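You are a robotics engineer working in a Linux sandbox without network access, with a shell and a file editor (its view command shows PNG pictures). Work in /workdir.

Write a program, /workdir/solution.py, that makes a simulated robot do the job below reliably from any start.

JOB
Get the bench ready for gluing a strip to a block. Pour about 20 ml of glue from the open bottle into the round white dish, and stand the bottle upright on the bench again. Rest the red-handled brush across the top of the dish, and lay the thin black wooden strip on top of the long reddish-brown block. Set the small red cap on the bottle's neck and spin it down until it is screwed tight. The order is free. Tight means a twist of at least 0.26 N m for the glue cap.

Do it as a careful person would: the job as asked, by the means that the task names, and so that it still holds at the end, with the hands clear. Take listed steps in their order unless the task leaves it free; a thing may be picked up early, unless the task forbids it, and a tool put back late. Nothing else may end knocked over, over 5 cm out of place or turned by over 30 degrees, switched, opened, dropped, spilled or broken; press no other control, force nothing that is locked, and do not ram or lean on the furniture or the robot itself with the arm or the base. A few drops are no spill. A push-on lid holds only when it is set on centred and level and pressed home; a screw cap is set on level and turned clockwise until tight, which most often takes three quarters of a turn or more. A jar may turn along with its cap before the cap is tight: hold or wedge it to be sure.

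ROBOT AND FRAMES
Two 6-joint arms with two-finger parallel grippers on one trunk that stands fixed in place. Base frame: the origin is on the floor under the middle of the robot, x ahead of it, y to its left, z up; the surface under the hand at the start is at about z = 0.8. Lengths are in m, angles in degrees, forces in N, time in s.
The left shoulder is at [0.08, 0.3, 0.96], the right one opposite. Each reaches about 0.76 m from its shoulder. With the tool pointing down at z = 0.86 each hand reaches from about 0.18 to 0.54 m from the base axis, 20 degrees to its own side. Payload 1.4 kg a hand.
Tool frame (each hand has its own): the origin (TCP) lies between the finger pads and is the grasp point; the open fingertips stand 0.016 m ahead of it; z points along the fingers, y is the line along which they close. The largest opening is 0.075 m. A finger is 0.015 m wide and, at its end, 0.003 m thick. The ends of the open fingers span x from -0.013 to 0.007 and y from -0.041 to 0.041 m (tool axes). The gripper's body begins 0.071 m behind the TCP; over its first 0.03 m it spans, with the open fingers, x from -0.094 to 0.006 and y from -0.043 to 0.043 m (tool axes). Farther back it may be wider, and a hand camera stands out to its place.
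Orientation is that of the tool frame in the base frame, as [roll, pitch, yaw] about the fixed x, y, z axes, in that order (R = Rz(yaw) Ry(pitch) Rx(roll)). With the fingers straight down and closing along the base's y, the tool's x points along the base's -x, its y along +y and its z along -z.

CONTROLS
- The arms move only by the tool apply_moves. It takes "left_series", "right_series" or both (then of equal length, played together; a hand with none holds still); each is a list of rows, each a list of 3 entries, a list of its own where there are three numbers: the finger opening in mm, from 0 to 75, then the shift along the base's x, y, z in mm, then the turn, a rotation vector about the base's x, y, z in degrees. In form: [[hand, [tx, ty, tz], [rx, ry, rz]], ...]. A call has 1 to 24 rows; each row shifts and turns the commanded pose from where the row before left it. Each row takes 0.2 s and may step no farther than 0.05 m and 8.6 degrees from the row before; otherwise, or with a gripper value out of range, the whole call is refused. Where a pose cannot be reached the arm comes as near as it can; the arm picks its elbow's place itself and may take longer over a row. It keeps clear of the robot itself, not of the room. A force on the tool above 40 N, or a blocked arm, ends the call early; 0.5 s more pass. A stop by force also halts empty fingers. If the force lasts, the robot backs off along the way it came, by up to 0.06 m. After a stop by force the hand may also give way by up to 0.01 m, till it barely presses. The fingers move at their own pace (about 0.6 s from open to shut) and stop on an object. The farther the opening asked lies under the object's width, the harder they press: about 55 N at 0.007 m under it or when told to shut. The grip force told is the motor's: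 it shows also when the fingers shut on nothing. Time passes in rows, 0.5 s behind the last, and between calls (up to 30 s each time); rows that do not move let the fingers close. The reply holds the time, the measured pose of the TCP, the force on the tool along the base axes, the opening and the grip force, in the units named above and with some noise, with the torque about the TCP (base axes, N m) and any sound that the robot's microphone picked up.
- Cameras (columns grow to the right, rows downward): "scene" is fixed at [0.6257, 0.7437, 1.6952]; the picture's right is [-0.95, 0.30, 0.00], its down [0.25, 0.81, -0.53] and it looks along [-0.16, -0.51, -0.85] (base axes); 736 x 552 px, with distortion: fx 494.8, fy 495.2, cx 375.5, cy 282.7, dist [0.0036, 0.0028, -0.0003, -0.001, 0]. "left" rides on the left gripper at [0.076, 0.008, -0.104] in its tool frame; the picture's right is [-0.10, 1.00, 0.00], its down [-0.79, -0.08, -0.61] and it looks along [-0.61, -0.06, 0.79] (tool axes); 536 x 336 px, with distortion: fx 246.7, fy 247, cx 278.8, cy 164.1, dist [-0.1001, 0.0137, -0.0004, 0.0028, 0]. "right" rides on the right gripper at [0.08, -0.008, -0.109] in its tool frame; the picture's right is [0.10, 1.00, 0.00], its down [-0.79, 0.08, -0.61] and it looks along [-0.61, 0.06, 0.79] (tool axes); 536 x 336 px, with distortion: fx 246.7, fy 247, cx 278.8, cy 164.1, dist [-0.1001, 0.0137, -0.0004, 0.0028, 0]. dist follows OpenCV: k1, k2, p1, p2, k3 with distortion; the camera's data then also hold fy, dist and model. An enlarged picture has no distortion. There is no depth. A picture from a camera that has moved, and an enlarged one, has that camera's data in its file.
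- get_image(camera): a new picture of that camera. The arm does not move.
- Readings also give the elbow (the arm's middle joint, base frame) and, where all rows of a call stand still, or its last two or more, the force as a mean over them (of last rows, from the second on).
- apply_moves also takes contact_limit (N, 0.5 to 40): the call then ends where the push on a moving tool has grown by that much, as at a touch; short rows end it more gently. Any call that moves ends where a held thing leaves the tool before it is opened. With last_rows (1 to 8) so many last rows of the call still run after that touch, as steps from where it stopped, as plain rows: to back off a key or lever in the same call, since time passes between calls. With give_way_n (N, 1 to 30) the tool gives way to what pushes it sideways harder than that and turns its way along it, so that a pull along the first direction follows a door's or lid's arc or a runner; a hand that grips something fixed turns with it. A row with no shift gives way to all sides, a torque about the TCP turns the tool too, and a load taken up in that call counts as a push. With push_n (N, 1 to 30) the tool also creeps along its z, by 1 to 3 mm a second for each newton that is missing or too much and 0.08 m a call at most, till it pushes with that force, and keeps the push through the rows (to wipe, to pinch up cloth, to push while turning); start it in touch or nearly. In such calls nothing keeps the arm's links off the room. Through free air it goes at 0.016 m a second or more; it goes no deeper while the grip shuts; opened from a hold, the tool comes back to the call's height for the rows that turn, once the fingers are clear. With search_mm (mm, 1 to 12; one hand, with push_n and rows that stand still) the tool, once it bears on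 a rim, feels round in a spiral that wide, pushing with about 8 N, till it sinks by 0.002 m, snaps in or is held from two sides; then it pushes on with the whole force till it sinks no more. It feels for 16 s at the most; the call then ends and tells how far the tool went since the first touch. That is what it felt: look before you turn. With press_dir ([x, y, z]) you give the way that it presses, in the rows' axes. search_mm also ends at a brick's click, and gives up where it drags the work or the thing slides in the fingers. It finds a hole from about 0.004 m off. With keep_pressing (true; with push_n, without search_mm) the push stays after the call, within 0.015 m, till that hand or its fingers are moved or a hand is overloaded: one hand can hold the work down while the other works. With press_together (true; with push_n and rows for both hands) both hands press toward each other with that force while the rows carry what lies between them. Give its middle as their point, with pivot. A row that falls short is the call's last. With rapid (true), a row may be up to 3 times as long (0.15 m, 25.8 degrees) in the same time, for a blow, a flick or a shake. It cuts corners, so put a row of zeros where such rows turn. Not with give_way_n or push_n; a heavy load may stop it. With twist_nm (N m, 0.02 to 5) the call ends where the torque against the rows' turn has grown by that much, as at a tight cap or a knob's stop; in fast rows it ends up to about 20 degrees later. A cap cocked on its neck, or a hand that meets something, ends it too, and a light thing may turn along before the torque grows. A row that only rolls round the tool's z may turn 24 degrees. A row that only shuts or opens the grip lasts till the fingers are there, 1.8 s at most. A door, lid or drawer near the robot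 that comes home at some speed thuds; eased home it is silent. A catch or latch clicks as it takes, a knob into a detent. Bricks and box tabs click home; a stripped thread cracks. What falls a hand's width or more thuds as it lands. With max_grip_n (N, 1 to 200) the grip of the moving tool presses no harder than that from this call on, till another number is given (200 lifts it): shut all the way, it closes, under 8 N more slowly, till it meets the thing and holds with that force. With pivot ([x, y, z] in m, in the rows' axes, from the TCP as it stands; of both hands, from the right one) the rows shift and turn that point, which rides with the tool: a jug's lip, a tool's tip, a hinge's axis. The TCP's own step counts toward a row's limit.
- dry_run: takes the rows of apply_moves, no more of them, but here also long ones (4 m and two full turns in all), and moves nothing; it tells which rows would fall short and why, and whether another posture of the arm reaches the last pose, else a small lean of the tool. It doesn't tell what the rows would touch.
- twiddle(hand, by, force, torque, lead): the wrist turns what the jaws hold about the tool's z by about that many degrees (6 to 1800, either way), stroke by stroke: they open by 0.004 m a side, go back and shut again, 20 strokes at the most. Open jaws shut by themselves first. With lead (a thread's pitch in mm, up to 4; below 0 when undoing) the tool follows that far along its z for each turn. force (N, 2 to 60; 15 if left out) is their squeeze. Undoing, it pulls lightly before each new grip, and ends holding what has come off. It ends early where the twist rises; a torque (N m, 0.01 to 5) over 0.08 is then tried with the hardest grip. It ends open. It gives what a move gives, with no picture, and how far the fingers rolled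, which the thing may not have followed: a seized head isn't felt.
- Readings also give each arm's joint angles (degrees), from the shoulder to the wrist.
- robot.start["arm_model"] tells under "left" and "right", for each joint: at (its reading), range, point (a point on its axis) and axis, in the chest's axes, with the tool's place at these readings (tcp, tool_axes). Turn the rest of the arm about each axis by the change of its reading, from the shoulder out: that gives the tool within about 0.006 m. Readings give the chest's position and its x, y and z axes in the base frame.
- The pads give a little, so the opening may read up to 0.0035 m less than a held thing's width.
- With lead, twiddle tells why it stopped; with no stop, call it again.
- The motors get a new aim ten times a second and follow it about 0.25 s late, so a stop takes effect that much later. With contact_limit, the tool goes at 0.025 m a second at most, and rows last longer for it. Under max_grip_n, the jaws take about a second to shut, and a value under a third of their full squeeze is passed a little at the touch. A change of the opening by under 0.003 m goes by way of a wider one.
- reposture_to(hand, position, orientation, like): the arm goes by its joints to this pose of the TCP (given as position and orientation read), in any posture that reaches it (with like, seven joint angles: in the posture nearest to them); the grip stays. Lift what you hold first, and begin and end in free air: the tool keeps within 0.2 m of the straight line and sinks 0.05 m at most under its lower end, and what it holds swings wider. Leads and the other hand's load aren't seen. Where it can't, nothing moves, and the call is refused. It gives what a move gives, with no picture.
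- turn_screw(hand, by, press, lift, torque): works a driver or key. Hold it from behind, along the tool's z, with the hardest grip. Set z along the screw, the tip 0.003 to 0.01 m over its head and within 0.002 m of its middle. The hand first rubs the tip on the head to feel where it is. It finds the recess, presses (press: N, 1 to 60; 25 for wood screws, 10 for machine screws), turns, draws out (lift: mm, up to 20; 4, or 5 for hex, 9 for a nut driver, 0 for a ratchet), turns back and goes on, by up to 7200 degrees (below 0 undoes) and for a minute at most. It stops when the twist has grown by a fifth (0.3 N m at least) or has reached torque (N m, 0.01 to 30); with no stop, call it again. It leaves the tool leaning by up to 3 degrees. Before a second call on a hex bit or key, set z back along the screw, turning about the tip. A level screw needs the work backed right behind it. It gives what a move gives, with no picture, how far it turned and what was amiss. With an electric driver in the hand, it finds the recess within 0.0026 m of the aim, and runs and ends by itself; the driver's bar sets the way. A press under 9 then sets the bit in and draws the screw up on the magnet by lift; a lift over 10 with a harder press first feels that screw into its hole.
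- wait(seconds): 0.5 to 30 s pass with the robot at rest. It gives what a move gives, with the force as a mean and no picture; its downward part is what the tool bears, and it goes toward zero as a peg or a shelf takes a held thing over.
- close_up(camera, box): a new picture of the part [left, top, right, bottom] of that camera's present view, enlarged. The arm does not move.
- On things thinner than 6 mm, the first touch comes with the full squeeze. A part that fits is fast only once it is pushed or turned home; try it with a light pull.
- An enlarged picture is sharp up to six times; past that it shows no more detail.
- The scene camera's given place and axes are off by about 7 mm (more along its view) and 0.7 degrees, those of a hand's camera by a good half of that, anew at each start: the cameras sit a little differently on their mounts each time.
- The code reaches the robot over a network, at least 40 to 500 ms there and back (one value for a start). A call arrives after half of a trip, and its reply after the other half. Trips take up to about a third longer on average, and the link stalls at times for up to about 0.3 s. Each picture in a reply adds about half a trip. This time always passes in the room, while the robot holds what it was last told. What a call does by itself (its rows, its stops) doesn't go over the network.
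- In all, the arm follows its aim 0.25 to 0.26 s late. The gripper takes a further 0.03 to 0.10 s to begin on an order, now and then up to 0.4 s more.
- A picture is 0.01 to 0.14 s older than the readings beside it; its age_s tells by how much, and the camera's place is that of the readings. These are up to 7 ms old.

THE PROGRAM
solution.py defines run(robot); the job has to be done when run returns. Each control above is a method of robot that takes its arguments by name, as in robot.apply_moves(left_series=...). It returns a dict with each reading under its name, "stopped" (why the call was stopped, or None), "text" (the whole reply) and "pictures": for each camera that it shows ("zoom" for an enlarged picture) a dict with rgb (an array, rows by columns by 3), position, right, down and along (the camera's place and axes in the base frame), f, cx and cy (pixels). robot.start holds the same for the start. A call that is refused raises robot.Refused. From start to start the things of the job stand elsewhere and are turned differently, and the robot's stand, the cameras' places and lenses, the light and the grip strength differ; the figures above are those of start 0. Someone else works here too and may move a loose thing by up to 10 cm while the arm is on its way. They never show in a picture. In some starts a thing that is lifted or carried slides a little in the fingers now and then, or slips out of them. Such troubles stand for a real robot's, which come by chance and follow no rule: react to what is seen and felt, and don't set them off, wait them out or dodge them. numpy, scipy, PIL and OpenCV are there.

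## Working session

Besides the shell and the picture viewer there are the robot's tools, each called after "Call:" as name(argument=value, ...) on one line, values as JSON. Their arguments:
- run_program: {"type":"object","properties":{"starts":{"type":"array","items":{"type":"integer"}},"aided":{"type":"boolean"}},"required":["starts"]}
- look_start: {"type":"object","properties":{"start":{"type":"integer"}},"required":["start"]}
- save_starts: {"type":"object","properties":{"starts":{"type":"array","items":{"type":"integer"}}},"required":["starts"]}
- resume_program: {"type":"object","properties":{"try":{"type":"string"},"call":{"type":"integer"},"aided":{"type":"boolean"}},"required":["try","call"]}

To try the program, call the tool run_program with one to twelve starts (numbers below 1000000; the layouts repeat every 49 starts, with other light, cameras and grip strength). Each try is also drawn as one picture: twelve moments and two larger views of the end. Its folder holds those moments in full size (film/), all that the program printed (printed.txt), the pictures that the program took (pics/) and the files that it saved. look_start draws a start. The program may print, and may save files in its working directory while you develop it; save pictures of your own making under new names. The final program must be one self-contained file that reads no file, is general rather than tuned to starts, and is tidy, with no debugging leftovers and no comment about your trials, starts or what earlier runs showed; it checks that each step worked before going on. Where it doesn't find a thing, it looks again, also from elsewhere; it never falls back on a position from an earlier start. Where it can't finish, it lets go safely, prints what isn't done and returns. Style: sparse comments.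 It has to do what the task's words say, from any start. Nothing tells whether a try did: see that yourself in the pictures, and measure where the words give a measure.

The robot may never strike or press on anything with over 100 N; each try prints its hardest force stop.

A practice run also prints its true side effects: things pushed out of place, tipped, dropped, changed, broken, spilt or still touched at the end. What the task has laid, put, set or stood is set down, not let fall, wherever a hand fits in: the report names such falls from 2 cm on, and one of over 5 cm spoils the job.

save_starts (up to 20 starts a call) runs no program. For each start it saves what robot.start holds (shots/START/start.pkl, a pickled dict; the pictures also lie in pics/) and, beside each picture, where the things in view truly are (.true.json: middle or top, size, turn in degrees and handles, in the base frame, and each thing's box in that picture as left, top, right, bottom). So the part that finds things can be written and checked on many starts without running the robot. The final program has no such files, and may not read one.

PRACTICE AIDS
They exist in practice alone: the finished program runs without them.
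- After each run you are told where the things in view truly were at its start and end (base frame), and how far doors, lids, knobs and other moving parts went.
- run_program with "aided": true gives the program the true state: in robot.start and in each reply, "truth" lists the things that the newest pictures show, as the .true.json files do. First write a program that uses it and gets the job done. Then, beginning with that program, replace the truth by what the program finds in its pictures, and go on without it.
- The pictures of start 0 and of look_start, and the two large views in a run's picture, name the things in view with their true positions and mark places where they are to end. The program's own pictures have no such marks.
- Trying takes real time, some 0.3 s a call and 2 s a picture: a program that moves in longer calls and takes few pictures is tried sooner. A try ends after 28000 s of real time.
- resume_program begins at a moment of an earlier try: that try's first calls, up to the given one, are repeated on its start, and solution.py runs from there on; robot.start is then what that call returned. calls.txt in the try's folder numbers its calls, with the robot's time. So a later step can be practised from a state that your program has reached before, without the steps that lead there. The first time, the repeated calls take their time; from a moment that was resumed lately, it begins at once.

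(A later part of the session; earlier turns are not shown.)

```bash
cd /workdir; for s in 0 1 5 14; do echo == $s; grep -E 'BEGIN|FAILED|END|LACKS|grasp|hunted' runs/041_start$s/log.txt | cut -c1-130; done
```

```text
== 0
[22 28s] hunted bottle [ 1.6 -0.4  0. ] lean 0/0
[22 28s] hunted dish [1.4 0.6 0.5] lean 0/0
[22 28s] hunted block [2.4 0.6 0. ] -0d lean 0/0
[22 28s] hunted brush [-0.6  1.5  0. ] 1d lean 0/0
[22 28s] hunted cap [ 0.9 -0.6  0. ] lean 0/0
[22 28s] hunted strip [ 1.  -0.1  0.5] -0d lean 0/0
[22 28s] BEGIN lay_strip
[22 28s] hunted block [2.4 0.6 0. ] -0d lean 0/0
[22 28s] hunted strip [ 1.  -0.1  0.5] -0d lean 0/0
[33 53s] grasp left strip tilt 42 x 8 True [ 1.8 -1.6 -0.5] 0d lean 0/0 w 0.0188 drift [ 0.3  2.4 -1.3]
[44 72s] END lay_strip
[44 72s] hunted bottle [ 1.6 -0.4  0. ] lean 0/0
[44 72s] hunted dish [1.4 0.6 0.5] lean 0/0
[44 72s] hunted block [0.9 0.5 0. ] -0d lean 0/0
[44 72s] hunted brush [-0.6  1.5  0. ] 1d lean 0/0
[44 72s] hunted cap [ 0.9 -0.6  0. ] lean 0/0
[44 72s] hunted strip [3.2 0.3 0.5] 1d lean 0/0
[44 72s] BEGIN pour
[44 72s] hunted dish [1.4 0.6 0.5] lean 0/0
[44 72s] hunted bottle [ 1.6 -0.4  0. ] lean 0/0
[57 100s] grasp left bottle tilt -55 x 0 True [ 1.9 -0.3  0. ] lean 0/0 w 0.0514 drift [-1.3 -2.1  0.1]
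[112 170s] END pour
[112 170s] hunted bottle [ 1.8 -1.8  0. ] lean 0/0
[112 170s] hunted dish [0.9 0.  0.5] lean 0/0
[112 170s] hunted block [0.9 0.5 0. ] -0d lean 0/0
[112 170s] hunted brush [-0.6  1.5  0. ] 1d lean 0/0
[112 170s] hunted cap [ 0.9 -0.6  0. ] lean 0/0
[112 170s] hunted strip [1.8 0.3 0.5] 1d lean 0/0
[112 170s] BEGIN set_cap
[112 170s] hunted bottle [ 1.8 -1.8  0. ] lean 0/0
[112 170s] hunted cap [ 0.9 -0.6  0. ] lean 0/0
[125 188s] grasp left cap tilt 0 x 0 True [1.7 0.2 0. ] lean 0/0 w 0.0276 drift [-1.3 -2.  -0.9]
[166 250s] END set_cap
[166 250s] hunted bottle [ 15.2 -11.4  32. ] lean 0/90
[166 250s] hunted dish [0.9 0.  0.5] lean 0/0
[166 250s] hunted block [0.9 0.5 0. ] -0d lean 0/0
[166 250s] hunted brush [-0.6  1.5  0. ] 1d lean 0/0
[174 254s] hunted cap [ 2.2  0.5 -2. ] lean 0/90
[174 254s] hunted strip [1.8 0.3 0.5] 1d lean 0/0
[174 254s] BEGIN set_cap
[174 254s] hunted bottle [ 15.2 -11.4  32. ] lean 0/90
[174 254s] hunted cap [ 2.2  0.5 -2. ] lean 0/90
[187 274s] grasp left cap tilt 30 x -1 True [ 9.3 -0.9 -2. ] lean 0/90 w 0.0234 drift [ 0.2 -0.4  0.5]
[194 281s] FAILED set_cap the bottle is gone
[211 300s] hunted bottle [ 15.2 -11.4  32. ] lean 0/90
[211 300s] hunted dish [0.9 0.  0.5] lean 0/0
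[211 300s] hunted block [0.9 0.5 0. ] -0d lean 0/0
[211 300s] hunted brush [-0.6  1.5  0. ] 1d lean 0/0
[211 300s] hunted cap [ 9.6 -1.8 -2. ] lean 0/90
[211 300s] hunted strip [1.8 0.3 0.5] 1d lean 0/0
[211 300s] BEGIN set_cap
[211 300s] hunted bottle [ 15.2 -11.4  32. ] lean 0/90
[211 300s] hunted bottle [ 15.2 -11.4  32. ] lean 0/90
[222 319s] grasp left bottle tilt -10 x 1 False [ 15.2 -11.4  32. ] lean 0/90 w 0.0751 drift [0.3 1.5 0.5]
[230 326s] hunted bottle [ 15.2 -11.4  32. ] lean 0/90
[240 344s] grasp left bottle tilt -10 x 1 False [ 15.2 -11.4  32. ] lean 0/90 w 0.0751 drift [0.1 1.4 0.6]
[248 351s] hunted bottle [ 15.2 -11.4  32. ] lean 0/90
[253 361s] grasp left bottle tilt -10 x -1 False [ 15.2 -11.4  32. ] lean 0/90 w 0.0751 drift [-1.2  2.7  0.1]
[260 365s] hunted bottle [ 15.2 -11.4  32. ] lean 0/90
[267 381s] grasp left bottle tilt -10 x -1 False [ 15.2 -11.4  32. ] lean 0/90 w 0.0751 drift [-1.   3.   0.1]
[274 386s] hunted bottle [ 15.2 -11.4  32. ] lean 0/90
[283 400s] grasp left bottle tilt -10 x -0 False [ 15.2 -11.4  32. ] lean 0/90 w 0.0751 drift [-2.3 -1.5 -0.9]
[290 404s] hunted bottle [ 15.2 -11.4  32. ] lean 0/90
[306 430s] FAILED set_cap the fingers did not close on the bottle
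[313 435s] hunted bottle [ 4.2  4.6 32. ] lean 0/90
[313 435s] hunted dish [0.9 0.  0.5] lean 0/0
[313 435s] hunted block [0.9 0.5 0. ] -0d lean 0/0
[313 435s] hunted brush [-0.6  1.5  0. ] 1d lean 0/0
[313 435s] hunted cap [ 1.4 -2.  -2. ] lean 0/90
[313 435s] hunted strip [1.8 0.1 0.5] 1d lean 0/0
[313 435s] BEGIN set_cap
[313 435s] hunted bottle [ 4.2  4.6 32. ] lean 0/90
[313 435s] hunted cap [ 1.4 -2.  -2. ] lean 0/90
[327 453s] grasp left cap tilt 15 x -1 True [ 7.9 -2.7 -3. ] lean 0/91 w 0.0239 drift [-1.2  1.7  1. ]
[336 464s] FAILED set_cap the bottle is gone
[354 485s] hunted bottle [ 4.2  4.6 32. ] lean 0/90
[354 485s] hunted dish [0.9 0.  0.5] lean 0/0
[354 485s] hunted block [0.9 0.5 0. ] -0d lean 0/0
[354 485s] hunted brush [-0.6  1.5  0. ] 1d lean 0/0
[354 485s] hunted cap [-1.7  1.6 -2. ] lean 0/90
[354 485s] hunted strip [1.8 0.1 0.5] 1d lean 0/0
[354 485s] BEGIN set_cap
[354 485s] hunted bottle [ 4.2  4.6 32. ] lean 0/90
[354 485s] hunted cap [-1.7  1.6 -2. ] lean 0/90
[371 506s] grasp left cap tilt 0 x 0 True [ 4.1 -0.6 -3. ] lean 0/90 w 0.0277 drift [-2.6  1.1 -0.9]
[381 518s] FAILED set_cap the bottle is gone
[401 542s] hunted bottle [ 4.2  4.6 32. ] lean 0/90
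[401 542s] hunted dish [0.9 0.  0.5] lean 0/0
[401 542s] hunted block [0.9 0.5 0. ] -0d lean 0/0
[401 542s] hunted brush [-0.6  1.5  0. ] 1d lean 0/0
[401 542s] hunted cap [ 1.7 -2.3 -2. ] lean 0/90
[401 542s] hunted strip [1.8 0.2 0.5] 1d lean 0/0
[401 542s] BEGIN set_cap
[401 542s] hunted bottle [ 4.2  4.6 32. ] lean 0/90
[401 542s] hunted cap [ 1.7 -2.3 -2. ] lean 0/90
[419 566s] grasp left cap tilt -15 x -0 True [ -2.7 -11.1  -3. ] lean 0/90 w 0.0283 drift [0.4 2.5 0.9]
[427 576s] FAILED set_cap the bottle is not under the cap
[472 639s] hunted bottle [-12.    0.1  32. ] lean 0/90
[472 639s] hunted dish [0.9 0.  0.5] lean 0/0
[472 639s] hunted block [0.9 0.5 0. ] -0d lean 0/0
[472 639s] hunted brush [-0.6  1.5  0. ] 1d lean 0/0
[472 639s] hunted cap [ 1.2 -1.2 -2. ] lean 0/90
[472 639s] hunted strip [1.7 0.  0.5] 0d lean 0/0
[472 639s] BEGIN rest_brush
[472 639s] hunted dish [0.9 0.  0.5] lean 0/0
[472 639s] hunted brush [-0.6  1.5  0. ] 1d lean 0/0
[491 670s] hunted brush [0.2 3.5 0. ] 3d lean 0/0
[503 689s] grasp left brush tilt 50 x 15 True [ 1.1 -5.8  0. ] 1d lean 0/1 w 0.0244 drift [ 4.  -1.5 -2.8]
[515 708s] END rest_brush
[535 738s] hunted bottle [-12.    0.1  32. ] lean 0/90
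[535 738s] hunted dish [1.1 0.2 0.5] lean 0/0
[535 738s] hunted block [0.9 0.5 0. ] -0d lean 0/0
[535 738s] hunted brush [-1.1 -0.3 -1. ] 0d lean 0/3
[535 738s] hunted cap [ 1.2 -1.2 -2. ] lean 0/90
[535 738s] hunted strip [1.7 0.  0.5] 0d lean 0/0
[562 770s] hunted bottle [-12.    0.1  32. ] lean 0/90
[562 770s] hunted dish [1.1 0.2 0.5] lean 0/0
[562 770s] hunted block [0.9 0.5 0. ] -0d lean 0/0
[562 770s] hunted brush [-1.1 -0.3 -1. ] 0d lean 0/3
[562 770s] hunted cap [ 1.2 -1.2 -2. ] lean 0/90
[562 770s] hunted strip [1.7 0.  0.5] 0d lean 0/0
[562 770s] LACKS ['the cap is not on the bottle', 'the cap is not tight']
== 1
[21 28s] hunted bottle [ 0.9 -0.5  0. ] lean 0/0
[21 28s] hunted dish [0.5 0.2 0.5] lean 0/0
[21 28s] hunted block [1.3 0.7 0. ] -0d lean 0/0
[21 28s] hunted brush [-1.5 -3.4  0. ] 0d lean 0/0
[21 28s] hunted cap [0.7 0.1 0. ] lean 0/0
[21 28s] hunted strip [0.5 0.  0.5] 1d lean 0/0
[21 28s] BEGIN lay_strip
[21 28s] hunted block [1.3 0.7 0. ] -0d lean 0/0
[21 28s] hunted strip [0.5 0.  0.5] 1d lean 0/0
[33 54s] grasp right strip tilt 0 x 0 True [ 1.2 -0.1 -0.5] 0d lean 0/0 w 0.0191 drift [-0.2 -2.1 -0.3]
[45 70s] END lay_strip
[45 70s] hunted bottle [ 0.9 -0.5  0. ] lean 0/0
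[45 70s] hunted dish [0.5 0.2 0.5] lean 0/0
[45 70s] hunted block [-0.2  1.2  0. ] 1d lean 0/0
[45 70s] hunted brush [-1.5 -3.4  0. ] 0d lean 0/0
[45 70s] hunted cap [0.7 0.1 0. ] lean 0/0
[45 70s] hunted strip [0.9 1.8 0.5] -0d lean 0/0
[45 70s] BEGIN pour
[45 70s] hunted dish [0.5 0.2 0.5] lean 0/0
[45 70s] hunted bottle [ 0.9 -0.5  0. ] lean 0/0
[56 92s] grasp right bottle tilt -55 x -1 True [1.  0.7 0. ] lean 0/0 w 0.0508 drift [-4.   2.1 -1.5]
[109 169s] END pour
[109 169s] hunted bottle [1.2 1.2 0. ] lean 0/0
[109 169s] hunted dish [0.3 1.2 0.5] lean 0/0
[109 169s] hunted block [-0.2  1.2  0. ] 1d lean 0/0
[109 169s] hunted brush [-1.5 -3.4  0. ] 0d lean 0/0
[109 169s] hunted cap [0.7 0.1 0. ] lean 0/0
[109 169s] hunted strip [0.9 1.8 0.5] -0d lean 0/0
[109 169s] BEGIN set_cap
[109 169s] hunted bottle [1.2 1.2 0. ] lean 0/0
[109 169s] hunted cap [0.7 0.1 0. ] lean 0/0
[121 190s] grasp left cap tilt 30 x -1 True [1.9 0.5 0. ] lean 0/0 w 0.0273 drift [ 0.5 -1.3 -1. ]
[143 223s] END set_cap
[143 223s] hunted bottle [ 6.2 -3.5  0. ] lean 0/0
[143 223s] hunted dish [0.3 1.2 0.5] lean 0/0
[143 223s] hunted block [-0.2  1.2  0. ] 1d lean 0/0
[143 223s] hunted brush [-1.5 -3.4  0. ] 0d lean 0/0
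[143 223s] hunted cap [ 2.  -0.7  0. ] lean 0/0
[143 223s] hunted strip [0.9 1.8 0.5] -0d lean 0/0
[143 223s] BEGIN tighten
[143 223s] hunted bottle [ 6.2 -3.5  0. ] lean 0/0
[156 246s] grasp left bottle tilt -55 x -0 True [ 0.7 -0.9  0. ] lean 0/0 w 0.0512 drift [-2.3 -0.4 -0.1]
[222 383s] END tighten
[222 383s] hunted bottle [ 0.4 -1.5  0. ] lean 0/0
[222 383s] hunted dish [0.3 1.2 0.5] lean 0/0
[222 383s] hunted block [-0.2  1.2  0. ] 1d lean 0/0
[222 383s] hunted brush [-1.5 -3.4  0. ] 0d lean 0/0
[222 383s] hunted cap [-0.3 -0.9  3. ] lean 0/0
[222 383s] hunted strip [0.9 1.8 0.5] -0d lean 0/0
[222 383s] BEGIN rest_brush
[222 383s] hunted dish [0.3 1.2 0.5] lean 0/0
[222 383s] hunted brush [-1.5 -3.4  0. ] 0d lean 0/0
[233 403s] grasp left brush tilt 15 x 3 True [-1.3 -2.8  0. ] 0d lean 0/0 w 0.0245 drift [ 3.  -2.6 -0.6]
[244 419s] hunted brush [-1.  -1.8  0. ] -0d lean 0/0
[257 441s] grasp right brush tilt 42 x -2 True [-1.4 -2.5  0. ] -0d lean 0/0 w 0.0245 drift [ 3.9 -3.5  0.9]
[270 461s] END rest_brush
[270 461s] hunted bottle [ 0.4 -1.5  0. ] lean 0/0
[270 461s] hunted dish [ 0.7 -0.3  0.5] lean 0/0
[270 461s] hunted block [-0.2  1.2  0. ] 1d lean 0/0
[270 461s] hunted brush [-3.2 -0.1 -1. ] 0d lean 0/1
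[270 461s] hunted cap [-0.3 -0.9  3. ] lean 0/0
[270 461s] hunted strip [0.9 1.8 0.5] -0d lean 0/0
[273 466s] hunted bottle [ 0.4 -1.5  0. ] lean 0/0
[273 466s] hunted dish [ 0.7 -0.3  0.5] lean 0/0
[273 466s] hunted block [-0.2  1.2  0. ] 1d lean 0/0
[273 466s] hunted brush [-3.2 -0.1 -1. ] 0d lean 0/1
[273 466s] hunted cap [-0.3 -0.9  3. ] lean 0/0
[273 466s] hunted strip [0.9 1.8 0.5] -0d lean 0/0
[273 466s] LACKS []
== 5
[19 24s] hunted bottle [1.1 0.5 0. ] lean 0/0
[19 24s] hunted dish [1.1 0.6 0.5] lean 0/0
[19 24s] hunted block [ 1.8 -0.   0. ] 0d lean 0/0
[19 24s] hunted brush [-0.7 -0.9  0. ] 0d lean 0/0
[19 24s] hunted cap [ 1.4 -0.2  0. ] lean 0/0
[19 24s] hunted strip [2.2 0.2 0.5] 0d lean 0/0
[19 24s] BEGIN lay_strip
[19 24s] hunted block [ 1.8 -0.   0. ] 0d lean 0/0
[19 24s] hunted strip [2.2 0.2 0.5] 0d lean 0/0
[30 47s] grasp right strip tilt 0 x 0 True [ 2.   0.2 -0.5] 0d lean 0/0 w 0.0192 drift [ 1.1 -4.1  0.9]
[40 59s] END lay_strip
[40 59s] hunted bottle [1.1 0.5 0. ] lean 0/0
[40 59s] hunted dish [1.1 0.6 0.5] lean 0/0
[40 59s] hunted block [ 1.2 -0.8  0. ] 0d lean 0/0
[40 59s] hunted brush [-0.7 -0.9  0. ] 0d lean 0/0
[40 59s] hunted cap [ 1.4 -0.2  0. ] lean 0/0
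[40 59s] hunted strip [2.3 2.1 0.5] 0d lean 0/0
[40 59s] BEGIN pour
[40 59s] hunted dish [1.1 0.6 0.5] lean 0/0
[40 59s] hunted bottle [1.1 0.5 0. ] lean 0/0
[54 84s] grasp left bottle tilt 35 x 2 True [ 3.  -0.1  0. ] lean 0/0 w 0.0507 drift [ 0.8 -1.   0.4]
[67 102s] hunted bottle [ 3.9 -0.2  0. ] lean 0/0
[79 120s] grasp left bottle tilt -55 x -0 True [1.  0.3 0. ] lean 0/0 w 0.051 drift [-4.1 -1.9 -1.7]
[123 166s] FAILED pour no place within reach for the bottle
[123 166s] hunted bottle [ 2.   2.  -2.4] lean 50/50
[123 166s] hunted dish [0.6 0.3 0.5] lean 0/0
[123 166s] hunted block [ 1.2 -0.8  0. ] 0d lean 0/0
[123 166s] hunted brush [-0.7 -0.9  0. ] 0d lean 0/0
[123 166s] hunted cap [ 1.4 -0.2  0. ] lean 0/0
[123 166s] hunted strip [2.3 2.1 0.5] 0d lean 0/0
[123 166s] BEGIN set_cap
[123 166s] hunted bottle [ 2.   2.  -2.4] lean 50/50
[123 166s] hunted bottle [ 2.   2.  -2.4] lean 50/50
[130 184s] grasp right bottle tilt -10 x -2 False [3.8 1.2 1.3] lean 109/109 w 0.0752 drift [0. 0. 0.]
[138 196s] hunted bottle [  47.3 -413.9 -136. ] lean 0/46
[144 211s] grasp left bottle tilt 62 x 1 False [-132.4   11.4  224.8] lean 115/29 w 0.0747 drift [ 0.2 -2.8 -0.3]
[152 219s] hunted bottle [  28.  -414.3   -2. ] lean 0/29
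[157 229s] FAILED set_cap a straight move leaves the arm's reach
[168 244s] hunted bottle [  28.  -414.6   -2. ] lean 0/29
[168 244s] hunted dish [0.6 0.3 0.5] lean 0/0
[168 244s] hunted block [ 1.2 -0.8  0. ] 0d lean 0/0
[168 244s] hunted brush [-0.7 -0.9  0. ] 0d lean 0/0
[168 244s] hunted cap [ 1.4 -0.2  0. ] lean 0/0
[168 244s] hunted strip [2.3 2.1 0.5] 0d lean 0/0
[168 244s] BEGIN set_cap
[168 244s] hunted bottle [  28.  -414.6   -2. ] lean 0/29
[168 244s] hunted bottle [  28.  -414.6   -2. ] lean 0/29
[174 260s] grasp left bottle tilt 62 x 2 False [-138.1    0.7  216. ] lean 122/29 w 0.0747 drift [ 0.2 -3.  -1. ]
[189 281s] hunted bottle [  20.5 -408.7   -2. ] lean 0/29
[196 297s] grasp left bottle tilt 62 x 1 False [-152.1   54.3  253.7] lean 72/29 w 0.0747 drift [-1.7 -2.6 -0.5]
[206 312s] hunted bottle [  27.8 -414.3   -2. ] lean 0/29
[213 330s] grasp left bottle tilt 62 x 1 False [-131.7   13.3  228.7] lean 115/29 w 0.0747 drift [ 1.5 -1.9 -0.4]
[223 344s] hunted bottle [  20.3 -408.5   -2. ] lean 0/29
[229 359s] grasp left bottle tilt 62 x 1 False [-132.4   15.1  225.5] lean 114/29 w 0.0747 drift [ 0.3 -3.4 -0.4]
[239 373s] hunted bottle [  27.9 -414.4   -2. ] lean 0/29
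[245 388s] grasp left bottle tilt 62 x 2 False [-132.7   11.6  221. ] lean 119/29 w 0.0747 drift [ 0.2 -3.1 -0.9]
[265 416s] hunted bottle [  28.2 -414.6   -2. ] lean 0/29
[271 428s] grasp left bottle tilt 62 x 1 False [-128.9   72.3  209. ] lean 67/29 w 0.0747 drift [-1.  -1.2 -0.2]
[286 447s] hunted bottle [  19.2 -404.9   -2. ] lean 0/29
[292 459s] grasp left bottle tilt 62 x 1 False [ 11.8  52.5 223.6] lean 97/29 w 0.0747 drift [-0.7  2.1  0.7]
[301 468s] hunted bottle [  27.9 -414.9   -2. ] lean 0/29
[307 482s] FAILED set_cap a straight move leaves the arm's reach
[332 518s] hunted bottle [  27.9 -414.5   -2. ] lean 0/29
[332 518s] hunted dish [0.6 0.3 0.5] lean 0/0
[332 518s] hunted block [ 1.2 -0.8  0. ] 0d lean 0/0
[332 518s] hunted brush [-2.3 -1.5  0. ] 0d lean 0/0
[332 518s] hunted cap [ 1.4 -0.2  0. ] lean 0/0
[332 518s] hunted strip [2.3 2.1 0.5] 0d lean 0/0
[332 518s] BEGIN set_cap
[332 518s] hunted bottle [  27.9 -414.5   -2. ] lean 0/29
[332 518s] hunted bottle [  27.9 -414.5   -2. ] lean 0/29
[337 526s] FAILED set_cap a straight move leaves the arm's reach
[350 546s] hunted bottle [  20.2 -407.9   -2. ] lean 0/29
[350 546s] hunted dish [0.6 0.3 0.5] lean 0/0
[350 546s] hunted block [ 1.2 -0.8  0. ] 0d lean 0/0
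[350 546s] hunted brush [-2.3 -1.5  0. ] 0d lean 0/0
[350 546s] hunted cap [ 1.4 -0.2  0. ] lean 0/0
[350 546s] hunted strip [2.3 2.1 0.5] 0d lean 0/0
[350 546s] BEGIN set_cap
[350 546s] hunted bottle [  20.2 -407.9   -2. ] lean 0/29
[350 546s] hunted bottle [  20.2 -407.9   -2. ] lean 0/29
[357 563s] grasp left bottle tilt 62 x 1 False [-48.1  18.8 125. ] lean 90/29 w 0.0747 drift [1.1 1.  0.6]
[367 574s] hunted bottle [  19.4 -407.1   -2. ] lean 0/29
[375 590s] grasp left bottle tilt 62 x 1 False [-24.4  79.8 175.5] lean 94/29 w 0.0747 drift [1.6 0.5 0.6]
< truncated lines 280-385 >
...h could not be brought within reach
[711 922s] hunted bottle [-131.1    3.    98.1] lean 112/0
[711 922s] hunted dish [0.6 0.3 0.5] lean 0/0
[711 922s] hunted block [ 1.2 -0.8  0. ] 0d lean 0/0
[716 925s] hunted brush [-22.3 -10.5   0. ] 2d lean 0/0
[716 925s] hunted cap [ 1.4 -0.2  0. ] lean 0/0
[716 925s] hunted strip [2.3 2.1 0.5] 0d lean 0/0
[716 925s] BEGIN rest_brush
[716 925s] hunted dish [0.6 0.3 0.5] lean 0/0
[716 925s] hunted brush [-22.3 -10.5   0. ] 2d lean 0/0
[721 932s] grasp left brush tilt 50 x -3 False [-22.3 -10.5   0. ] 2d lean 0/0 w 0.0496 drift [1.1 0.2 1. ]
[726 936s] hunted brush [-22.3 -10.5   0. ] 2d lean 0/0
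[731 942s] grasp left brush tilt 42 x -2 False [-22.3 -10.5   0. ] 2d lean 0/0 w 0.0496 drift [1.  0.4 1. ]
[736 945s] hunted brush [-22.3 -10.5   0. ] 2d lean 0/0
[741 951s] grasp left brush tilt 50 x -3 False [-22.3 -10.5   0. ] 2d lean 0/0 w 0.0496 drift [1.1 0.3 1. ]
[746 954s] hunted brush [-22.3 -10.5   0. ] 2d lean 0/0
[751 961s] grasp left brush tilt 50 x -3 False [-22.3 -10.5   0. ] 2d lean 0/0 w 0.0496 drift [1.  0.4 1.2]
[756 964s] hunted brush [-22.3 -10.5   0. ] 2d lean 0/0
[761 970s] grasp left brush tilt 50 x -3 False [-22.3 -10.5   0. ] 2d lean 0/0 w 0.0496 drift [1.1 0.5 1.1]
[766 974s] hunted brush [-22.3 -10.5   0. ] 2d lean 0/0
[771 980s] grasp left brush tilt 50 x -3 False [-22.3 -10.5   0. ] 2d lean 0/0 w 0.0496 drift [1.2 0.5 1.1]
[776 983s] hunted brush [-22.3 -10.5   0. ] 2d lean 0/0
[781 990s] grasp left brush tilt 50 x -3 False [-22.3 -10.5   0. ] 2d lean 0/0 w 0.0496 drift [1.2 0.4 1.2]
[786 993s] hunted brush [-22.3 -10.5   0. ] 2d lean 0/0
[791 1000s] grasp left brush tilt 50 x -3 False [-22.3 -10.5   0. ] 2d lean 0/0 w 0.0496 drift [1.1 0.4 1.2]
[791 1000s] FAILED rest_brush the brush could not be brought within reach
[792 1000s] hunted bottle [-134.3    0.3   98.7] lean 112/0
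[792 1000s] hunted dish [0.6 0.3 0.5] lean 0/0
[792 1000s] hunted block [ 1.2 -0.8  0. ] 0d lean 0/0
[797 1004s] hunted brush [-22.3 -10.5   0. ] 2d lean 0/0
[797 1004s] hunted cap [ 1.4 -0.2  0. ] lean 0/0
[797 1004s] hunted strip [2.3 2.1 0.5] 0d lean 0/0
[797 1004s] BEGIN rest_brush
[797 1004s] hunted dish [0.6 0.3 0.5] lean 0/0
[797 1004s] hunted brush [-22.3 -10.5   0. ] 2d lean 0/0
[802 1010s] grasp left brush tilt 50 x -3 False [-22.3 -10.5   0. ] 2d lean 0/0 w 0.0496 drift [1.3 0.3 1.2]
[807 1014s] hunted brush [-22.3 -10.5   0. ] 2d lean 0/0
[811 1019s] FAILED rest_brush no free route for the left arm
[812 1021s] hunted bottle [-103.3    7.7   97.2] lean 77/0
[812 1021s] hunted dish [0.6 0.3 0.5] lean 0/0
[812 1021s] hunted block [ 1.2 -0.8  0. ] 0d lean 0/0
[812 1021s] hunted brush [-15.9  -1.2   0. ] -0d lean 0/0
[812 1021s] hunted cap [ 1.4 -0.2  0. ] lean 0/0
[812 1021s] hunted strip [2.3 2.1 0.5] 0d lean 0/0
[812 1021s] BEGIN rest_brush
[812 1021s] hunted dish [0.6 0.3 0.5] lean 0/0
[812 1021s] hunted brush [-15.9  -1.2   0. ] -0d lean 0/0
[817 1034s] hunted brush [-15.9  -1.2   0. ] -0d lean 0/0
[823 1043s] grasp left brush tilt 50 x -3 False [-15.9  -1.2   0. ] -0d lean 0/0 w 0.0496 drift [1.2 0.5 1. ]
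[828 1046s] hunted brush [-15.9  -1.2   0. ] -0d lean 0/0
[833 1053s] grasp left brush tilt 50 x -3 False [-15.9  -1.2   0. ] -0d lean 0/0 w 0.0496 drift [1.2 0.4 1. ]
[838 1056s] hunted brush [-15.9  -1.2   0. ] -0d lean 0/0
[842 1062s] FAILED rest_brush no free route for the left arm
[843 1064s] hunted bottle [-81.8  22.2 102.1] lean 61/0
[843 1064s] hunted dish [0.6 0.3 0.5] lean 0/0
[843 1064s] hunted block [ 1.2 -0.8  0. ] 0d lean 0/0
[843 1064s] hunted brush [-19.9  -1.6   0. ] 0d lean 0/0
[843 1064s] hunted cap [ 1.4 -0.2  0. ] lean 0/0
[843 1064s] hunted strip [2.3 2.1 0.5] 0d lean 0/0
[847 1064s] hunted bottle [-81.8  22.2 102.2] lean 61/0
[847 1064s] hunted dish [0.6 0.3 0.5] lean 0/0
[847 1064s] hunted block [ 1.2 -0.8  0. ] 0d lean 0/0
[847 1064s] hunted brush [-19.9  -1.6   0. ] 0d lean 0/0
[847 1064s] hunted cap [ 1.4 -0.2  0. ] lean 0/0
[847 1064s] hunted strip [2.3 2.1 0.5] 0d lean 0/0
[847 1064s] LACKS ['the cap is not on the bottle', 'the cap is not tight', 'the brush is not across the dish']
== 14
[20 25s] hunted bottle [2.1 1.1 0. ] lean 0/0
[20 25s] hunted dish [ 2.3 -0.8  0.5] lean 0/0
[20 25s] hunted block [ 2.4 -0.3  0. ] 0d lean 0/0
[20 25s] hunted brush [0.6 0.5 0. ] -1d lean 0/0
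[20 25s] hunted cap [ 2.4 -0.1  0. ] lean 0/0
[20 25s] hunted strip [ 4.7 -1.9  0.5] -1d lean 0/22
[20 25s] BEGIN lay_strip
[20 25s] hunted block [ 2.4 -0.3  0. ] 0d lean 0/0
[20 25s] hunted strip [ 4.7 -1.9  0.5] -1d lean 0/22
[31 49s] grasp right strip tilt 15 x -3 True [ 2.6 -0.9 -0.5] -0d lean 0/29 w 0.0197 drift [ 6.3 -5.2  2.6]
[43 65s] END lay_strip
[43 65s] hunted bottle [2.1 1.1 0. ] lean 0/0
[43 65s] hunted dish [ 2.3 -0.8  0.5] lean 0/0
[43 65s] hunted block [2.1 0.1 0. ] 0d lean 0/0
[43 65s] hunted brush [0.6 0.5 0. ] -1d lean 0/0
[43 65s] hunted cap [ 2.4 -0.1  0. ] lean 0/0
[43 65s] hunted strip [11.2  4.6  0.5] -0d lean 0/0
[43 65s] BEGIN pour
[43 65s] hunted dish [ 2.3 -0.8  0.5] lean 0/0
[43 65s] hunted bottle [2.1 1.1 0. ] lean 0/0
[56 88s] grasp left bottle tilt -55 x 0 True [ 2.4 -1.1  0. ] lean 0/0 w 0.0506 drift [-3.3 -1.9 -1. ]
[101 138s] FAILED pour no place within reach for the bottle
[101 138s] hunted bottle [ 2.9  1.2 -2.7] lean 50/51
[101 138s] hunted dish [ 1.2 -0.5  0.5] lean 0/0
[101 138s] hunted block [2.1 0.1 0. ] 0d lean 0/0
[101 138s] hunted brush [0.6 0.5 0. ] -1d lean 0/0
[101 138s] hunted cap [ 2.4 -0.1  0. ] lean 0/0
[101 138s] hunted strip [ 3.1 -2.2  0.5] 2d lean 0/0
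[101 138s] BEGIN set_cap
[101 138s] hunted bottle [ 2.9  1.2 -2.7] lean 50/51
[101 138s] hunted bottle [ 2.9  1.2 -2.7] lean 50/51
[112 173s] grasp right bottle tilt 15 x 2 False [5.6 2.4 2.2] lean 109/109 w 0.0749 drift [0. 0. 0.]
[168 243s] FAILED set_cap the bottle is not to be seen
[224 294s] hunted dish [ 2.3 -1.3  0.5] lean 0/0
[224 294s] hunted block [2.1 0.1 0. ] 0d lean 0/0
[224 294s] hunted brush [-1.6  3.4  0. ] -1d lean 0/0
[224 294s] hunted cap [ 2.3 -0.   0. ] lean 0/0
[224 294s] hunted strip [ 2.2 -0.8  0.5] -0d lean 0/0
[224 294s] BEGIN set_cap
[278 343s] FAILED set_cap the bottle is not to be seen
[337 391s] hunted dish [ 2.3 -1.3  0.5] lean 0/0
[337 391s] hunted block [2.1 0.1 0. ] 0d lean 0/0
[337 391s] hunted brush [-1.6  3.4  0. ] -1d lean 0/0
[343 394s] hunted cap [ 2.3 -0.   0. ] lean 0/0
[343 394s] hunted strip [ 2.4 -1.1  0.5] -0d lean 0/0
[343 394s] BEGIN set_cap
[397 442s] FAILED set_cap the bottle is not to be seen
[448 489s] hunted dish [ 2.3 -1.3  0.5] lean 0/0
[448 489s] hunted block [2.1 0.1 0. ] 0d lean 0/0
[448 489s] hunted brush [-1.6  3.4  0. ] -1d lean 0/0
[454 492s] hunted cap [ 2.3 -0.   0. ] lean 0/0
[454 492s] hunted strip [ 2.3 -0.9  0.5] -0d lean 0/0
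[454 492s] BEGIN set_cap
[505 538s] FAILED set_cap no free route for the right arm
[526 556s] hunted dish [ 2.3 -1.3  0.5] lean 0/0
[526 556s] hunted block [2.1 0.1 0. ] 0d lean 0/0
[526 556s] hunted brush [-1.6  3.4  0. ] -1d lean 0/0
[534 562s] hunted cap [ 2.3 -0.   0. ] lean 0/0
[534 562s] hunted strip [ 2.2 -0.8  0.5] -0d lean 0/0
[534 562s] BEGIN set_cap
[534 562s] FAILED set_cap no free route for the right arm
[597 616s] hunted dish [ 2.3 -1.3  0.5] lean 0/0
[597 616s] hunted block [2.1 0.1 0. ] 0d lean 0/0
[597 616s] hunted brush [-1.3  3.2  0. ] -1d lean 0/0
[603 618s] hunted cap [ 2.3 -0.   0. ] lean 0/0
[603 618s] hunted strip [ 2.2 -0.9  0.5] -0d lean 0/0
[603 618s] BEGIN set_cap
[660 666s] FAILED set_cap the bottle is not to be seen
[714 736s] hunted dish [ 2.3 -1.3  0.5] lean 0/0
[714 736s] hunted block [2.1 0.1 0. ] 0d lean 0/0
[714 736s] hunted brush [-1.3  3.2  0. ] -1d lean 0/0
[719 740s] hunted cap [ 2.4 -0.   0. ] lean 0/0
[719 740s] hunted strip [ 2.3 -0.9  0.5] -1d lean 0/0
[719 740s] BEGIN rest_brush
[719 740s] hunted dish [ 2.3 -1.3  0.5] lean 0/0
[719 740s] hunted brush [-1.3  3.2  0. ] -1d lean 0/0
[723 748s] FAILED rest_brush no free route for the left arm
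[774 812s] hunted dish [ 2.3 -1.3  0.5] lean 0/0
[774 812s] hunted block [2.1 0.1 0. ] 0d lean 0/0
[774 812s] hunted brush [-1.5  3.3  0. ] -1d lean 0/0
[779 816s] hunted cap [ 2.4 -0.   0. ] lean 0/0
[779 816s] hunted strip [ 2.2 -1.   0.5] -0d lean 0/0
[779 816s] BEGIN rest_brush
[779 816s] hunted dish [ 2.3 -1.3  0.5] lean 0/0
[779 816s] hunted brush [-1.5  3.3  0. ] -1d lean 0/0
[786 827s] grasp left brush tilt 15 x 3 False [-1.5  3.3  0. ] -1d lean 0/0 w 0.0504 drift [-3.2 -0.7  0.6]
[793 832s] hunted brush [-1.5  3.3  0. ] -1d lean 0/0
[800 844s] grasp left brush tilt -15 x 3 False [-1.5  3.3  0. ] -1d lean 0/0 w 0.0504 drift [3.  0.2 0.7]
[807 852s] hunted brush [-1.5  3.3  0. ] -1d lean 0/0
[813 862s] grasp left brush tilt 42 x -2 False [-1.5  3.3  0. ] -1d lean 0/0 w 0.0504 drift [-2.6  0.1  2.1]
[820 866s] hunted brush [-1.5  3.3  0. ] -1d lean 0/0
[827 879s] grasp left brush tilt -15 x 3 False [-1.5  3.3  0. ] -1d lean 0/0 w 0.0504 drift [3.1 0.3 0.3]
[835 887s] hunted brush [-1.5  3.3  0. ] -1d lean 0/0
[842 899s] grasp left brush tilt -15 x 3 False [-1.5  3.3  0. ] -1d lean 0/0 w 0.0504 drift [3.1 0.4 0.4]
[850 907s] hunted brush [-1.5  3.3  0. ] -1d lean 0/0
[857 919s] grasp left brush tilt -30 x 0 False [-1.5  3.3  0. ] -1d lean 0/0 w 0.0504 drift [ 2.8 -0.2  1.4]
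[865 926s] hunted brush [-1.5  3.3  0. ] -1d lean 0/0
[871 936s] grasp left brush tilt 42 x -2 False [-1.5  3.3  0. ] -1d lean 0/0 w 0.0504 drift [-2.6  0.   2.2]
[878 941s] hunted brush [-1.5  3.3  0. ] -1d lean 0/0
[885 953s] grasp left brush tilt -15 x 3 False [-1.5  3.3  0. ] -1d lean 0/0 w 0.0504 drift [3.  0.3 0.4]
[885 953s] FAILED rest_brush the brush could not be brought within reach
[935 1018s] hunted dish [ 2.3 -1.3  0.5] lean 0/0
[935 1018s] hunted block [2.1 0.1 0. ] 0d lean 0/0
[935 1018s] hunted brush [-1.5  3.3  0. ] -1d lean 0/0
[940 1023s] hunted cap [ 2.4 -0.   0. ] lean 0/0
[940 1023s] hunted strip [ 2.2 -0.9  0.5] -0d lean 0/0
[940 1023s] BEGIN rest_brush
[940 1023s] hunted dish [ 2.3 -1.3  0.5] lean 0/0
[940 1023s] hunted brush [-1.5  3.3  0. ] -1d lean 0/0
[946 1033s] grasp left brush tilt 50 x -3 False [-1.5  3.3  0. ] -1d lean 0/0 w 0.0504 drift [-2.   0.1  2.6]
[953 1038s] hunted brush [-1.5  3.3  0. ] -1d lean 0/0
[960 1050s] grasp left brush tilt -15 x 3 False [-1.5  3.3  0. ] -1d lean 0/0 w 0.0504 drift [3.  0.3 0.5]
[967 1058s] hunted brush [-1.5  3.3  0. ] -1d lean 0/0
[973 1068s] grasp left brush tilt 42 x -2 False [-1.5  3.3  0. ] -1d lean 0/0 w 0.0504 drift [-2.8 -0.1  2.1]
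[979 1073s] hunted brush [-1.5  3.3  0. ] -1d lean 0/0
[986 1085s] grasp left brush tilt -15 x 3 False [-1.5  3.3  0. ] -1d lean 0/0 w 0.0504 drift [2.7 0.4 0.5]
[993 1092s] hunted brush [-1.5  3.3  0. ] -1d lean 0/0
[997 1100s] FAILED rest_brush no free route for the left arm
[1047 1164s] hunted dish [ 2.3 -1.3  0.5] lean 0/0
[1047 1164s] hunted block [2.1 0.1 0. ] 0d lean 0/0
[1047 1164s] hunted brush [-1.5  3.4  0. ] -1d lean 0/0
[1052 1169s] hunted cap [ 2.4 -0.   0. ] lean 0/0
[1052 1169s] hunted strip [ 2.2 -0.9  0.5] -0d lean 0/0
[1052 1169s] BEGIN rest_brush
[1052 1169s] hunted dish [ 2.3 -1.3  0.5] lean 0/0
[1052 1169s] hunted brush [-1.5  3.4  0. ] -1d lean 0/0
[1059 1181s] grasp left brush tilt 0 x 6 False [-1.5  3.4  0. ] -1d lean 0/0 w 0.0504 drift [ 3.6  0.7 -0.6]
[1067 1189s] hunted brush [-1.5  3.4  0. ] -1d lean 0/0
[1073 1199s] grasp left brush tilt 42 x -2 False [-1.5  3.4  0. ] -1d lean 0/0 w 0.0504 drift [-2.5 -0.   2.3]
[1080 1204s] hunted brush [-1.5  3.4  0. ] -1d lean 0/0
[1087 1216s] grasp left brush tilt -30 x 0 False [-1.5  3.4  0. ] -1d lean 0/0 w 0.0504 drift [ 2.6 -0.1  1.5]
[1094 1224s] hunted brush [-1.5  3.4  0. ] -1d lean 0/0
[1100 1234s] grasp left brush tilt 50 x -3 False [-1.5  3.4  0. ] -1d lean 0/0 w 0.0504 drift [-2.2  0.3  2.5]
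[1106 1238s] hunted brush [-1.5  3.4  0. ] -1d lean 0/0
[1110 1246s] FAILED rest_brush no free route for the left arm
[1160 1310s] hunted dish [ 2.3 -1.3  0.5] lean 0/0
[1160 1310s] hunted block [2.1 0.1 0. ] 0d lean 0/0
[1160 1310s] hunted brush [-1.4  3.2  0. ] -1d lean 0/0
[1165 1314s] hunted cap [ 2.4 -0.   0. ] lean 0/0
[1165 1314s] hunted strip [ 2.2 -0.9  0.5] -0d lean 0/0
[1165 1314s] BEGIN rest_brush
[1165 1314s] hunted dish [ 2.3 -1.3  0.5] lean 0/0
[1165 1314s] hunted brush [-1.4  3.2  0. ] -1d lean 0/0
[1172 1325s] grasp left brush tilt 15 x 3 False [-1.4  3.2  0. ] -1d lean 0/0 w 0.0504 drift [-3.6 -0.5  0.5]
[1179 1330s] hunted brush [-1.4  3.2  0. ] -1d lean 0/0
[1183 1338s] FAILED rest_brush no free route for the left arm
[1233 1402s] hunted dish [ 2.3 -1.3  0.5] lean 0/0
[1233 1402s] hunted block [2.1 0.1 0. ] 0d lean 0/0
[1233 1402s] hunted brush [-1.4  3.3  0. ] -1d lean 0/0
[1238 1406s] hunted cap [ 2.4 -0.   0. ] lean 0/0
[1238 1406s] hunted strip [ 2.3 -0.9  0.5] -1d lean 0/0
[1238 1406s] BEGIN rest_brush
[1238 1406s] hunted dish [ 2.3 -1.3  0.5] lean 0/0
[1238 1406s] hunted brush [-1.4  3.3  0. ] -1d lean 0/0
[1244 1416s] grasp left brush tilt 42 x -2 False [-1.4  3.3  0. ] -1d lean 0/0 w 0.0504 drift [-2.5 -0.2  2.2]
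[1250 1421s] hunted brush [-1.4  3.3  0. ] -1d lean 0/0
[1257 1433s] grasp left brush tilt 0 x 6 False [-1.4  3.3  0. ] -1d lean 0/0 w 0.0504 drift [ 3.5  0.5 -0.7]
[1265 1441s] hunted brush [-1.4  3.3  0. ] -1d lean 0/0
[1272 1453s] grasp left brush tilt 0 x 6 False [-1.4  3.3  0. ] -1d lean 0/0 w 0.0504 drift [ 3.5  0.8 -0.5]
[1280 1461s] hunted brush [-1.4  3.3  0. ] -1d lean 0/0
[1287 1473s] grasp left brush tilt -30 x 0 False [-1.4  3.3  0. ] -1d lean 0/0 w 0.0504 drift [ 2.8 -0.3  1.5]
[1294 1481s] hunted brush [-1.4  3.3  0. ] -1d lean 0/0
[1301 1491s] grasp left brush tilt 15 x 3 False [-1.4  3.3  0. ] -1d lean 0/0 w 0.0504 drift [-3.4 -0.5  0.5]
[1307 1496s] hunted brush [-1.4  3.3  0. ] -1d lean 0/0
[1314 1506s] grasp left brush tilt 15 x 3 False [-1.4  3.3  0. ] -1d lean 0/0 w 0.0504 drift [-3.6 -0.3  0.6]
[1320 1511s] hunted brush [-1.4  3.3  0. ] -1d lean 0/0
[1327 1524s] grasp left brush tilt -15 x 3 False [-1.4  3.3  0. ] -1d lean 0/0 w 0.0504 drift [3.  0.3 0.5]
[1335 1531s] hunted brush [-1.4  3.3  0. ] -1d lean 0/0
[1342 1542s] grasp left brush tilt 15 x 3 False [-1.4  3.3  0. ] -1d lean 0/0 w 0.0504 drift [-3.4 -0.6  0.8]
[1342 1542s] FAILED rest_brush the brush could not be brought within reach
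[1393 1604s] hunted dish [ 2.3 -1.3  0.5] lean 0/0
[1393 1604s] hunted block [2.1 0.1 0. ] 0d lean 0/0
[1393 1604s] hunted brush [-1.5  3.4  0. ] -1d lean 0/0
[1398 1609s] hunted cap [ 2.4 -0.   0. ] lean 0/0
[1398 1609s] hunted strip [ 2.3 -1.   0.5] -0d lean 0/0
[1452 1671s] hunted dish [ 2.3 -1.3  0.5] lean 0/0
[1452 1671s] hunted block [2.1 0.1 0. ] 0d lean 0/0
[1452 1671s] hunted brush [-1.5  3.4  0. ] -1d lean 0/0
[1452 1671s] hunted cap [ 2.4 -0.   0. ] lean 0/0
[1452 1671s] hunted strip [ 2.2 -0.9  0.5] -0d lean 0/0
[1452 1671s] LACKS ['the cap is not on the bottle', 'the cap is not tight', 'the brush is not across the dish']
```

```bash
cd /workdir; sed -i "s/    spy(Eyes,'hunt',lambda.*/    hunt=Eyes.hunt\n    def h(s,th):\n        if not th.known: hunt(s,th); say(s.rig,'hunted',th.name,err(s.rig,th))\n    Eyes.hunt=h/" dev/tools.py
cat > dev/lg.sh <<'E'
#!/bin/bash
# lg.sh run from to [pattern]
awk -v a=$2 -v b=$3 '{n=substr($1,2)+0; if(n>=a&&n<=b) print}' /workdir/runs/$1/log.txt | grep -v hunted | grep -E "${4:-.}" | sed 's/  */ /g; s/\[ /[/g' | cut -c1-${W:-130} | head -${N:-45}
E
chmod +x dev/lg.sh; dev/lg.sh 041_start5 79 123; echo; dev/lg.sh 041_start14 56 101 'hold'; echo; dev/lg.sh 041_start0 125 166
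```

```text
[79 120s] confirm strip 0.67 1.02 bare 0.11 [2.4 0.7 0.5] -0d lean 0/0 was [2.3 2.1 0.5] 0d lean 0/0
[79 120s] hold bottle 0.75 change [0.6 -1.5 -0.3] [-1. -0. -0.] belief [1. 0.3 -0. ] lean 0/0 w 0.051
[79 120s] grasp left bottle tilt -55 x -0 True [1. 0.3 0. ] lean 0/0 w 0.051 drift [-4.1 -1.9 -1.7]
[82 124s] hold bottle 0.74 change [-0.2 0.6 -0.2] [0. 0. -0.] belief [1.4 0. -0. ] lean 1/1 w 0.051
[82 124s] confirm strip 0.65 1.02 bare 0.12 [2.4 0.4 0.5] -0d lean 0/0 was [2.3 2.1 0.5] 0d lean 0/0
[83 124s] hold bottle 0.74 change [-0.1 0.1 -0. ] [0. 0. -0.] belief [1.4 0.2 -0.1] lean 1/1 w 0.051
[83 124s] confirm strip 0.70 1.02 bare 0.12 [2.4 0.1 0.5] -0d lean 0/0 was [2.3 2.1 0.5] 0d lean 0/0
[86 132s] hold bottle 0.90 change [0. 0.4 0.1] [0. 0. -0.] belief [1.6 0.1 -0.7] lean 49/49 w 0.051
[90 136s] glue 0.0 tilt 49.1 [1.4 1.1 -0.8] lean 49/49
[92 139s] hold bottle 0.92 change [-0. 0.1 0.1] [0. 0. -0.] belief [1.2 0.9 -0.7] lean 66/66 w 0.051
[94 141s] glue 0.0 tilt 73.9 [2.4 0.6 -0.1] lean 74/74
[96 143s] glue 0.0 tilt 76.0 [1.9 0.8 -0.2] lean 76/76
[98 144s] glue 0.0 tilt 78.8 [2.6 1.6 0. ] lean 79/79
[100 145s] glue 0.0 tilt 80.8 [2.6 1.4 0.2] lean 81/81
[102 146s] glue 0.0 tilt 83.0 [2.9 1.1 0.9] lean 83/83
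[104 148s] glue 1.4 tilt 85.5 [3.2 1.7 1. ] lean 85/85
[106 149s] glue 2.8 tilt 86.5 [3.7 1.3 0.4] lean 86/86
[108 150s] glue 5.5 tilt 87.4 [3.7 1.2 1.8] lean 87/87
[110 152s] glue 10.3 tilt 88.6 [3.6 1.2 1.7] lean 89/89
[112 153s] glue 12.8 tilt 89.4 [3.3 2.3 1. ] lean 89/89
[114 154s] glue 14.6 tilt 90.1 [3. 1.2 1. ] lean 90/90
[116 155s] glue 17.8 tilt 90.5 [4.1 2.3 1.1] lean 90/90
[118 156s] glue 19.3 tilt 90.4 [4.1 2.1 0.9] lean 90/90
[121 160s] glue 22.5 tilt 68.9 [3.5 2.4 -1.8] lean 69/69
[123 166s] FAILED pour no place within reach for the bottle
[123 166s] BEGIN set_cap

[56 88s] hold bottle 0.85 change [1.3 -0. -0.1] [0. -1. -0.] belief [2.4 -1.1 0. ] lean 0/0 w 0.0506
[60 93s] hold bottle 0.83 change [-0.4 -1.5 0.3] [-1. 0. 0.] belief [2.4 -0.6 -0.2] lean 1/1 w 0.0506
[61 93s] hold bottle 0.84 change [-0.1 0.3 -0. ] [0. 0. 0.] belief [2.1 -1.2 0. ] lean 1/1 w 0.0506
[64 100s] hold bottle 0.98 change [-0.4 1.5 -0.1] [1. 0. 0.] belief [2.8 -1.4 -1.2] lean 49/50 w 0.0506
[70 109s] hold bottle 0.90 change [-0.2 -0.1 -0.2] [0. 0. -0.] belief [2.3 -0.6 -0.9] lean 65/66 w 0.0506

[125 188s] hold cap 1.00 change [0.2 0.2 -0.4] [0. 0. 0.] belief [1.7 0.2 0. ] lean 0/0 w 0.0276
[125 188s] grasp left cap tilt 0 x 0 True [1.7 0.2 0. ] lean 0/0 w 0.0276 drift [-1.3 -2. -0.9]
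[127 191s] hold cap 0.75 change [0. -0. -0.1] [-0. 0. 0.] belief [1.8 0.2 -0.5] lean 0/0 w 0.0271
[129 196s] hold cap 0.89 change [-0.1 -0.1 0. ] [-0. 0. 0.] belief [1.3 0.2 -0.4] lean 1/1 w 0.0271
[131 198s] hold cap 0.82 change [-0.8 -0.6 1.4] [1. -1. 0.] belief [1.5 0.2 0.2] lean 1/1 w 0.0271
[143 213s] hold cap 0.86 change [-6.6 -2.3 10.5] [11. 7. -0.] belief [1.3 -1.2 -1.6] lean 2/2 w 0.0271
[161 246s] lowered [-0.9 -0.7 -14.1] [-3.8 -7.1 8.9] lean 2/13
[165 250s] confirm bottle 0.20 0.67 bare 0.30 [20.9 -15.4 32. ] lean 0/90 was [15.2 -11.4 32. ] lean 0/90
[165 250s] confirm cap 0.00 0.02 bare 0.71 [-247.2 -46.4 94. ] lean 0/90 was [-247.2 -46.4 94. ] lean 0/90
[166 250s] seek cap False [-248.2 -46.4 94. ] lean 0/90
[166 250s] released left
[166 250s] END set_cap
```

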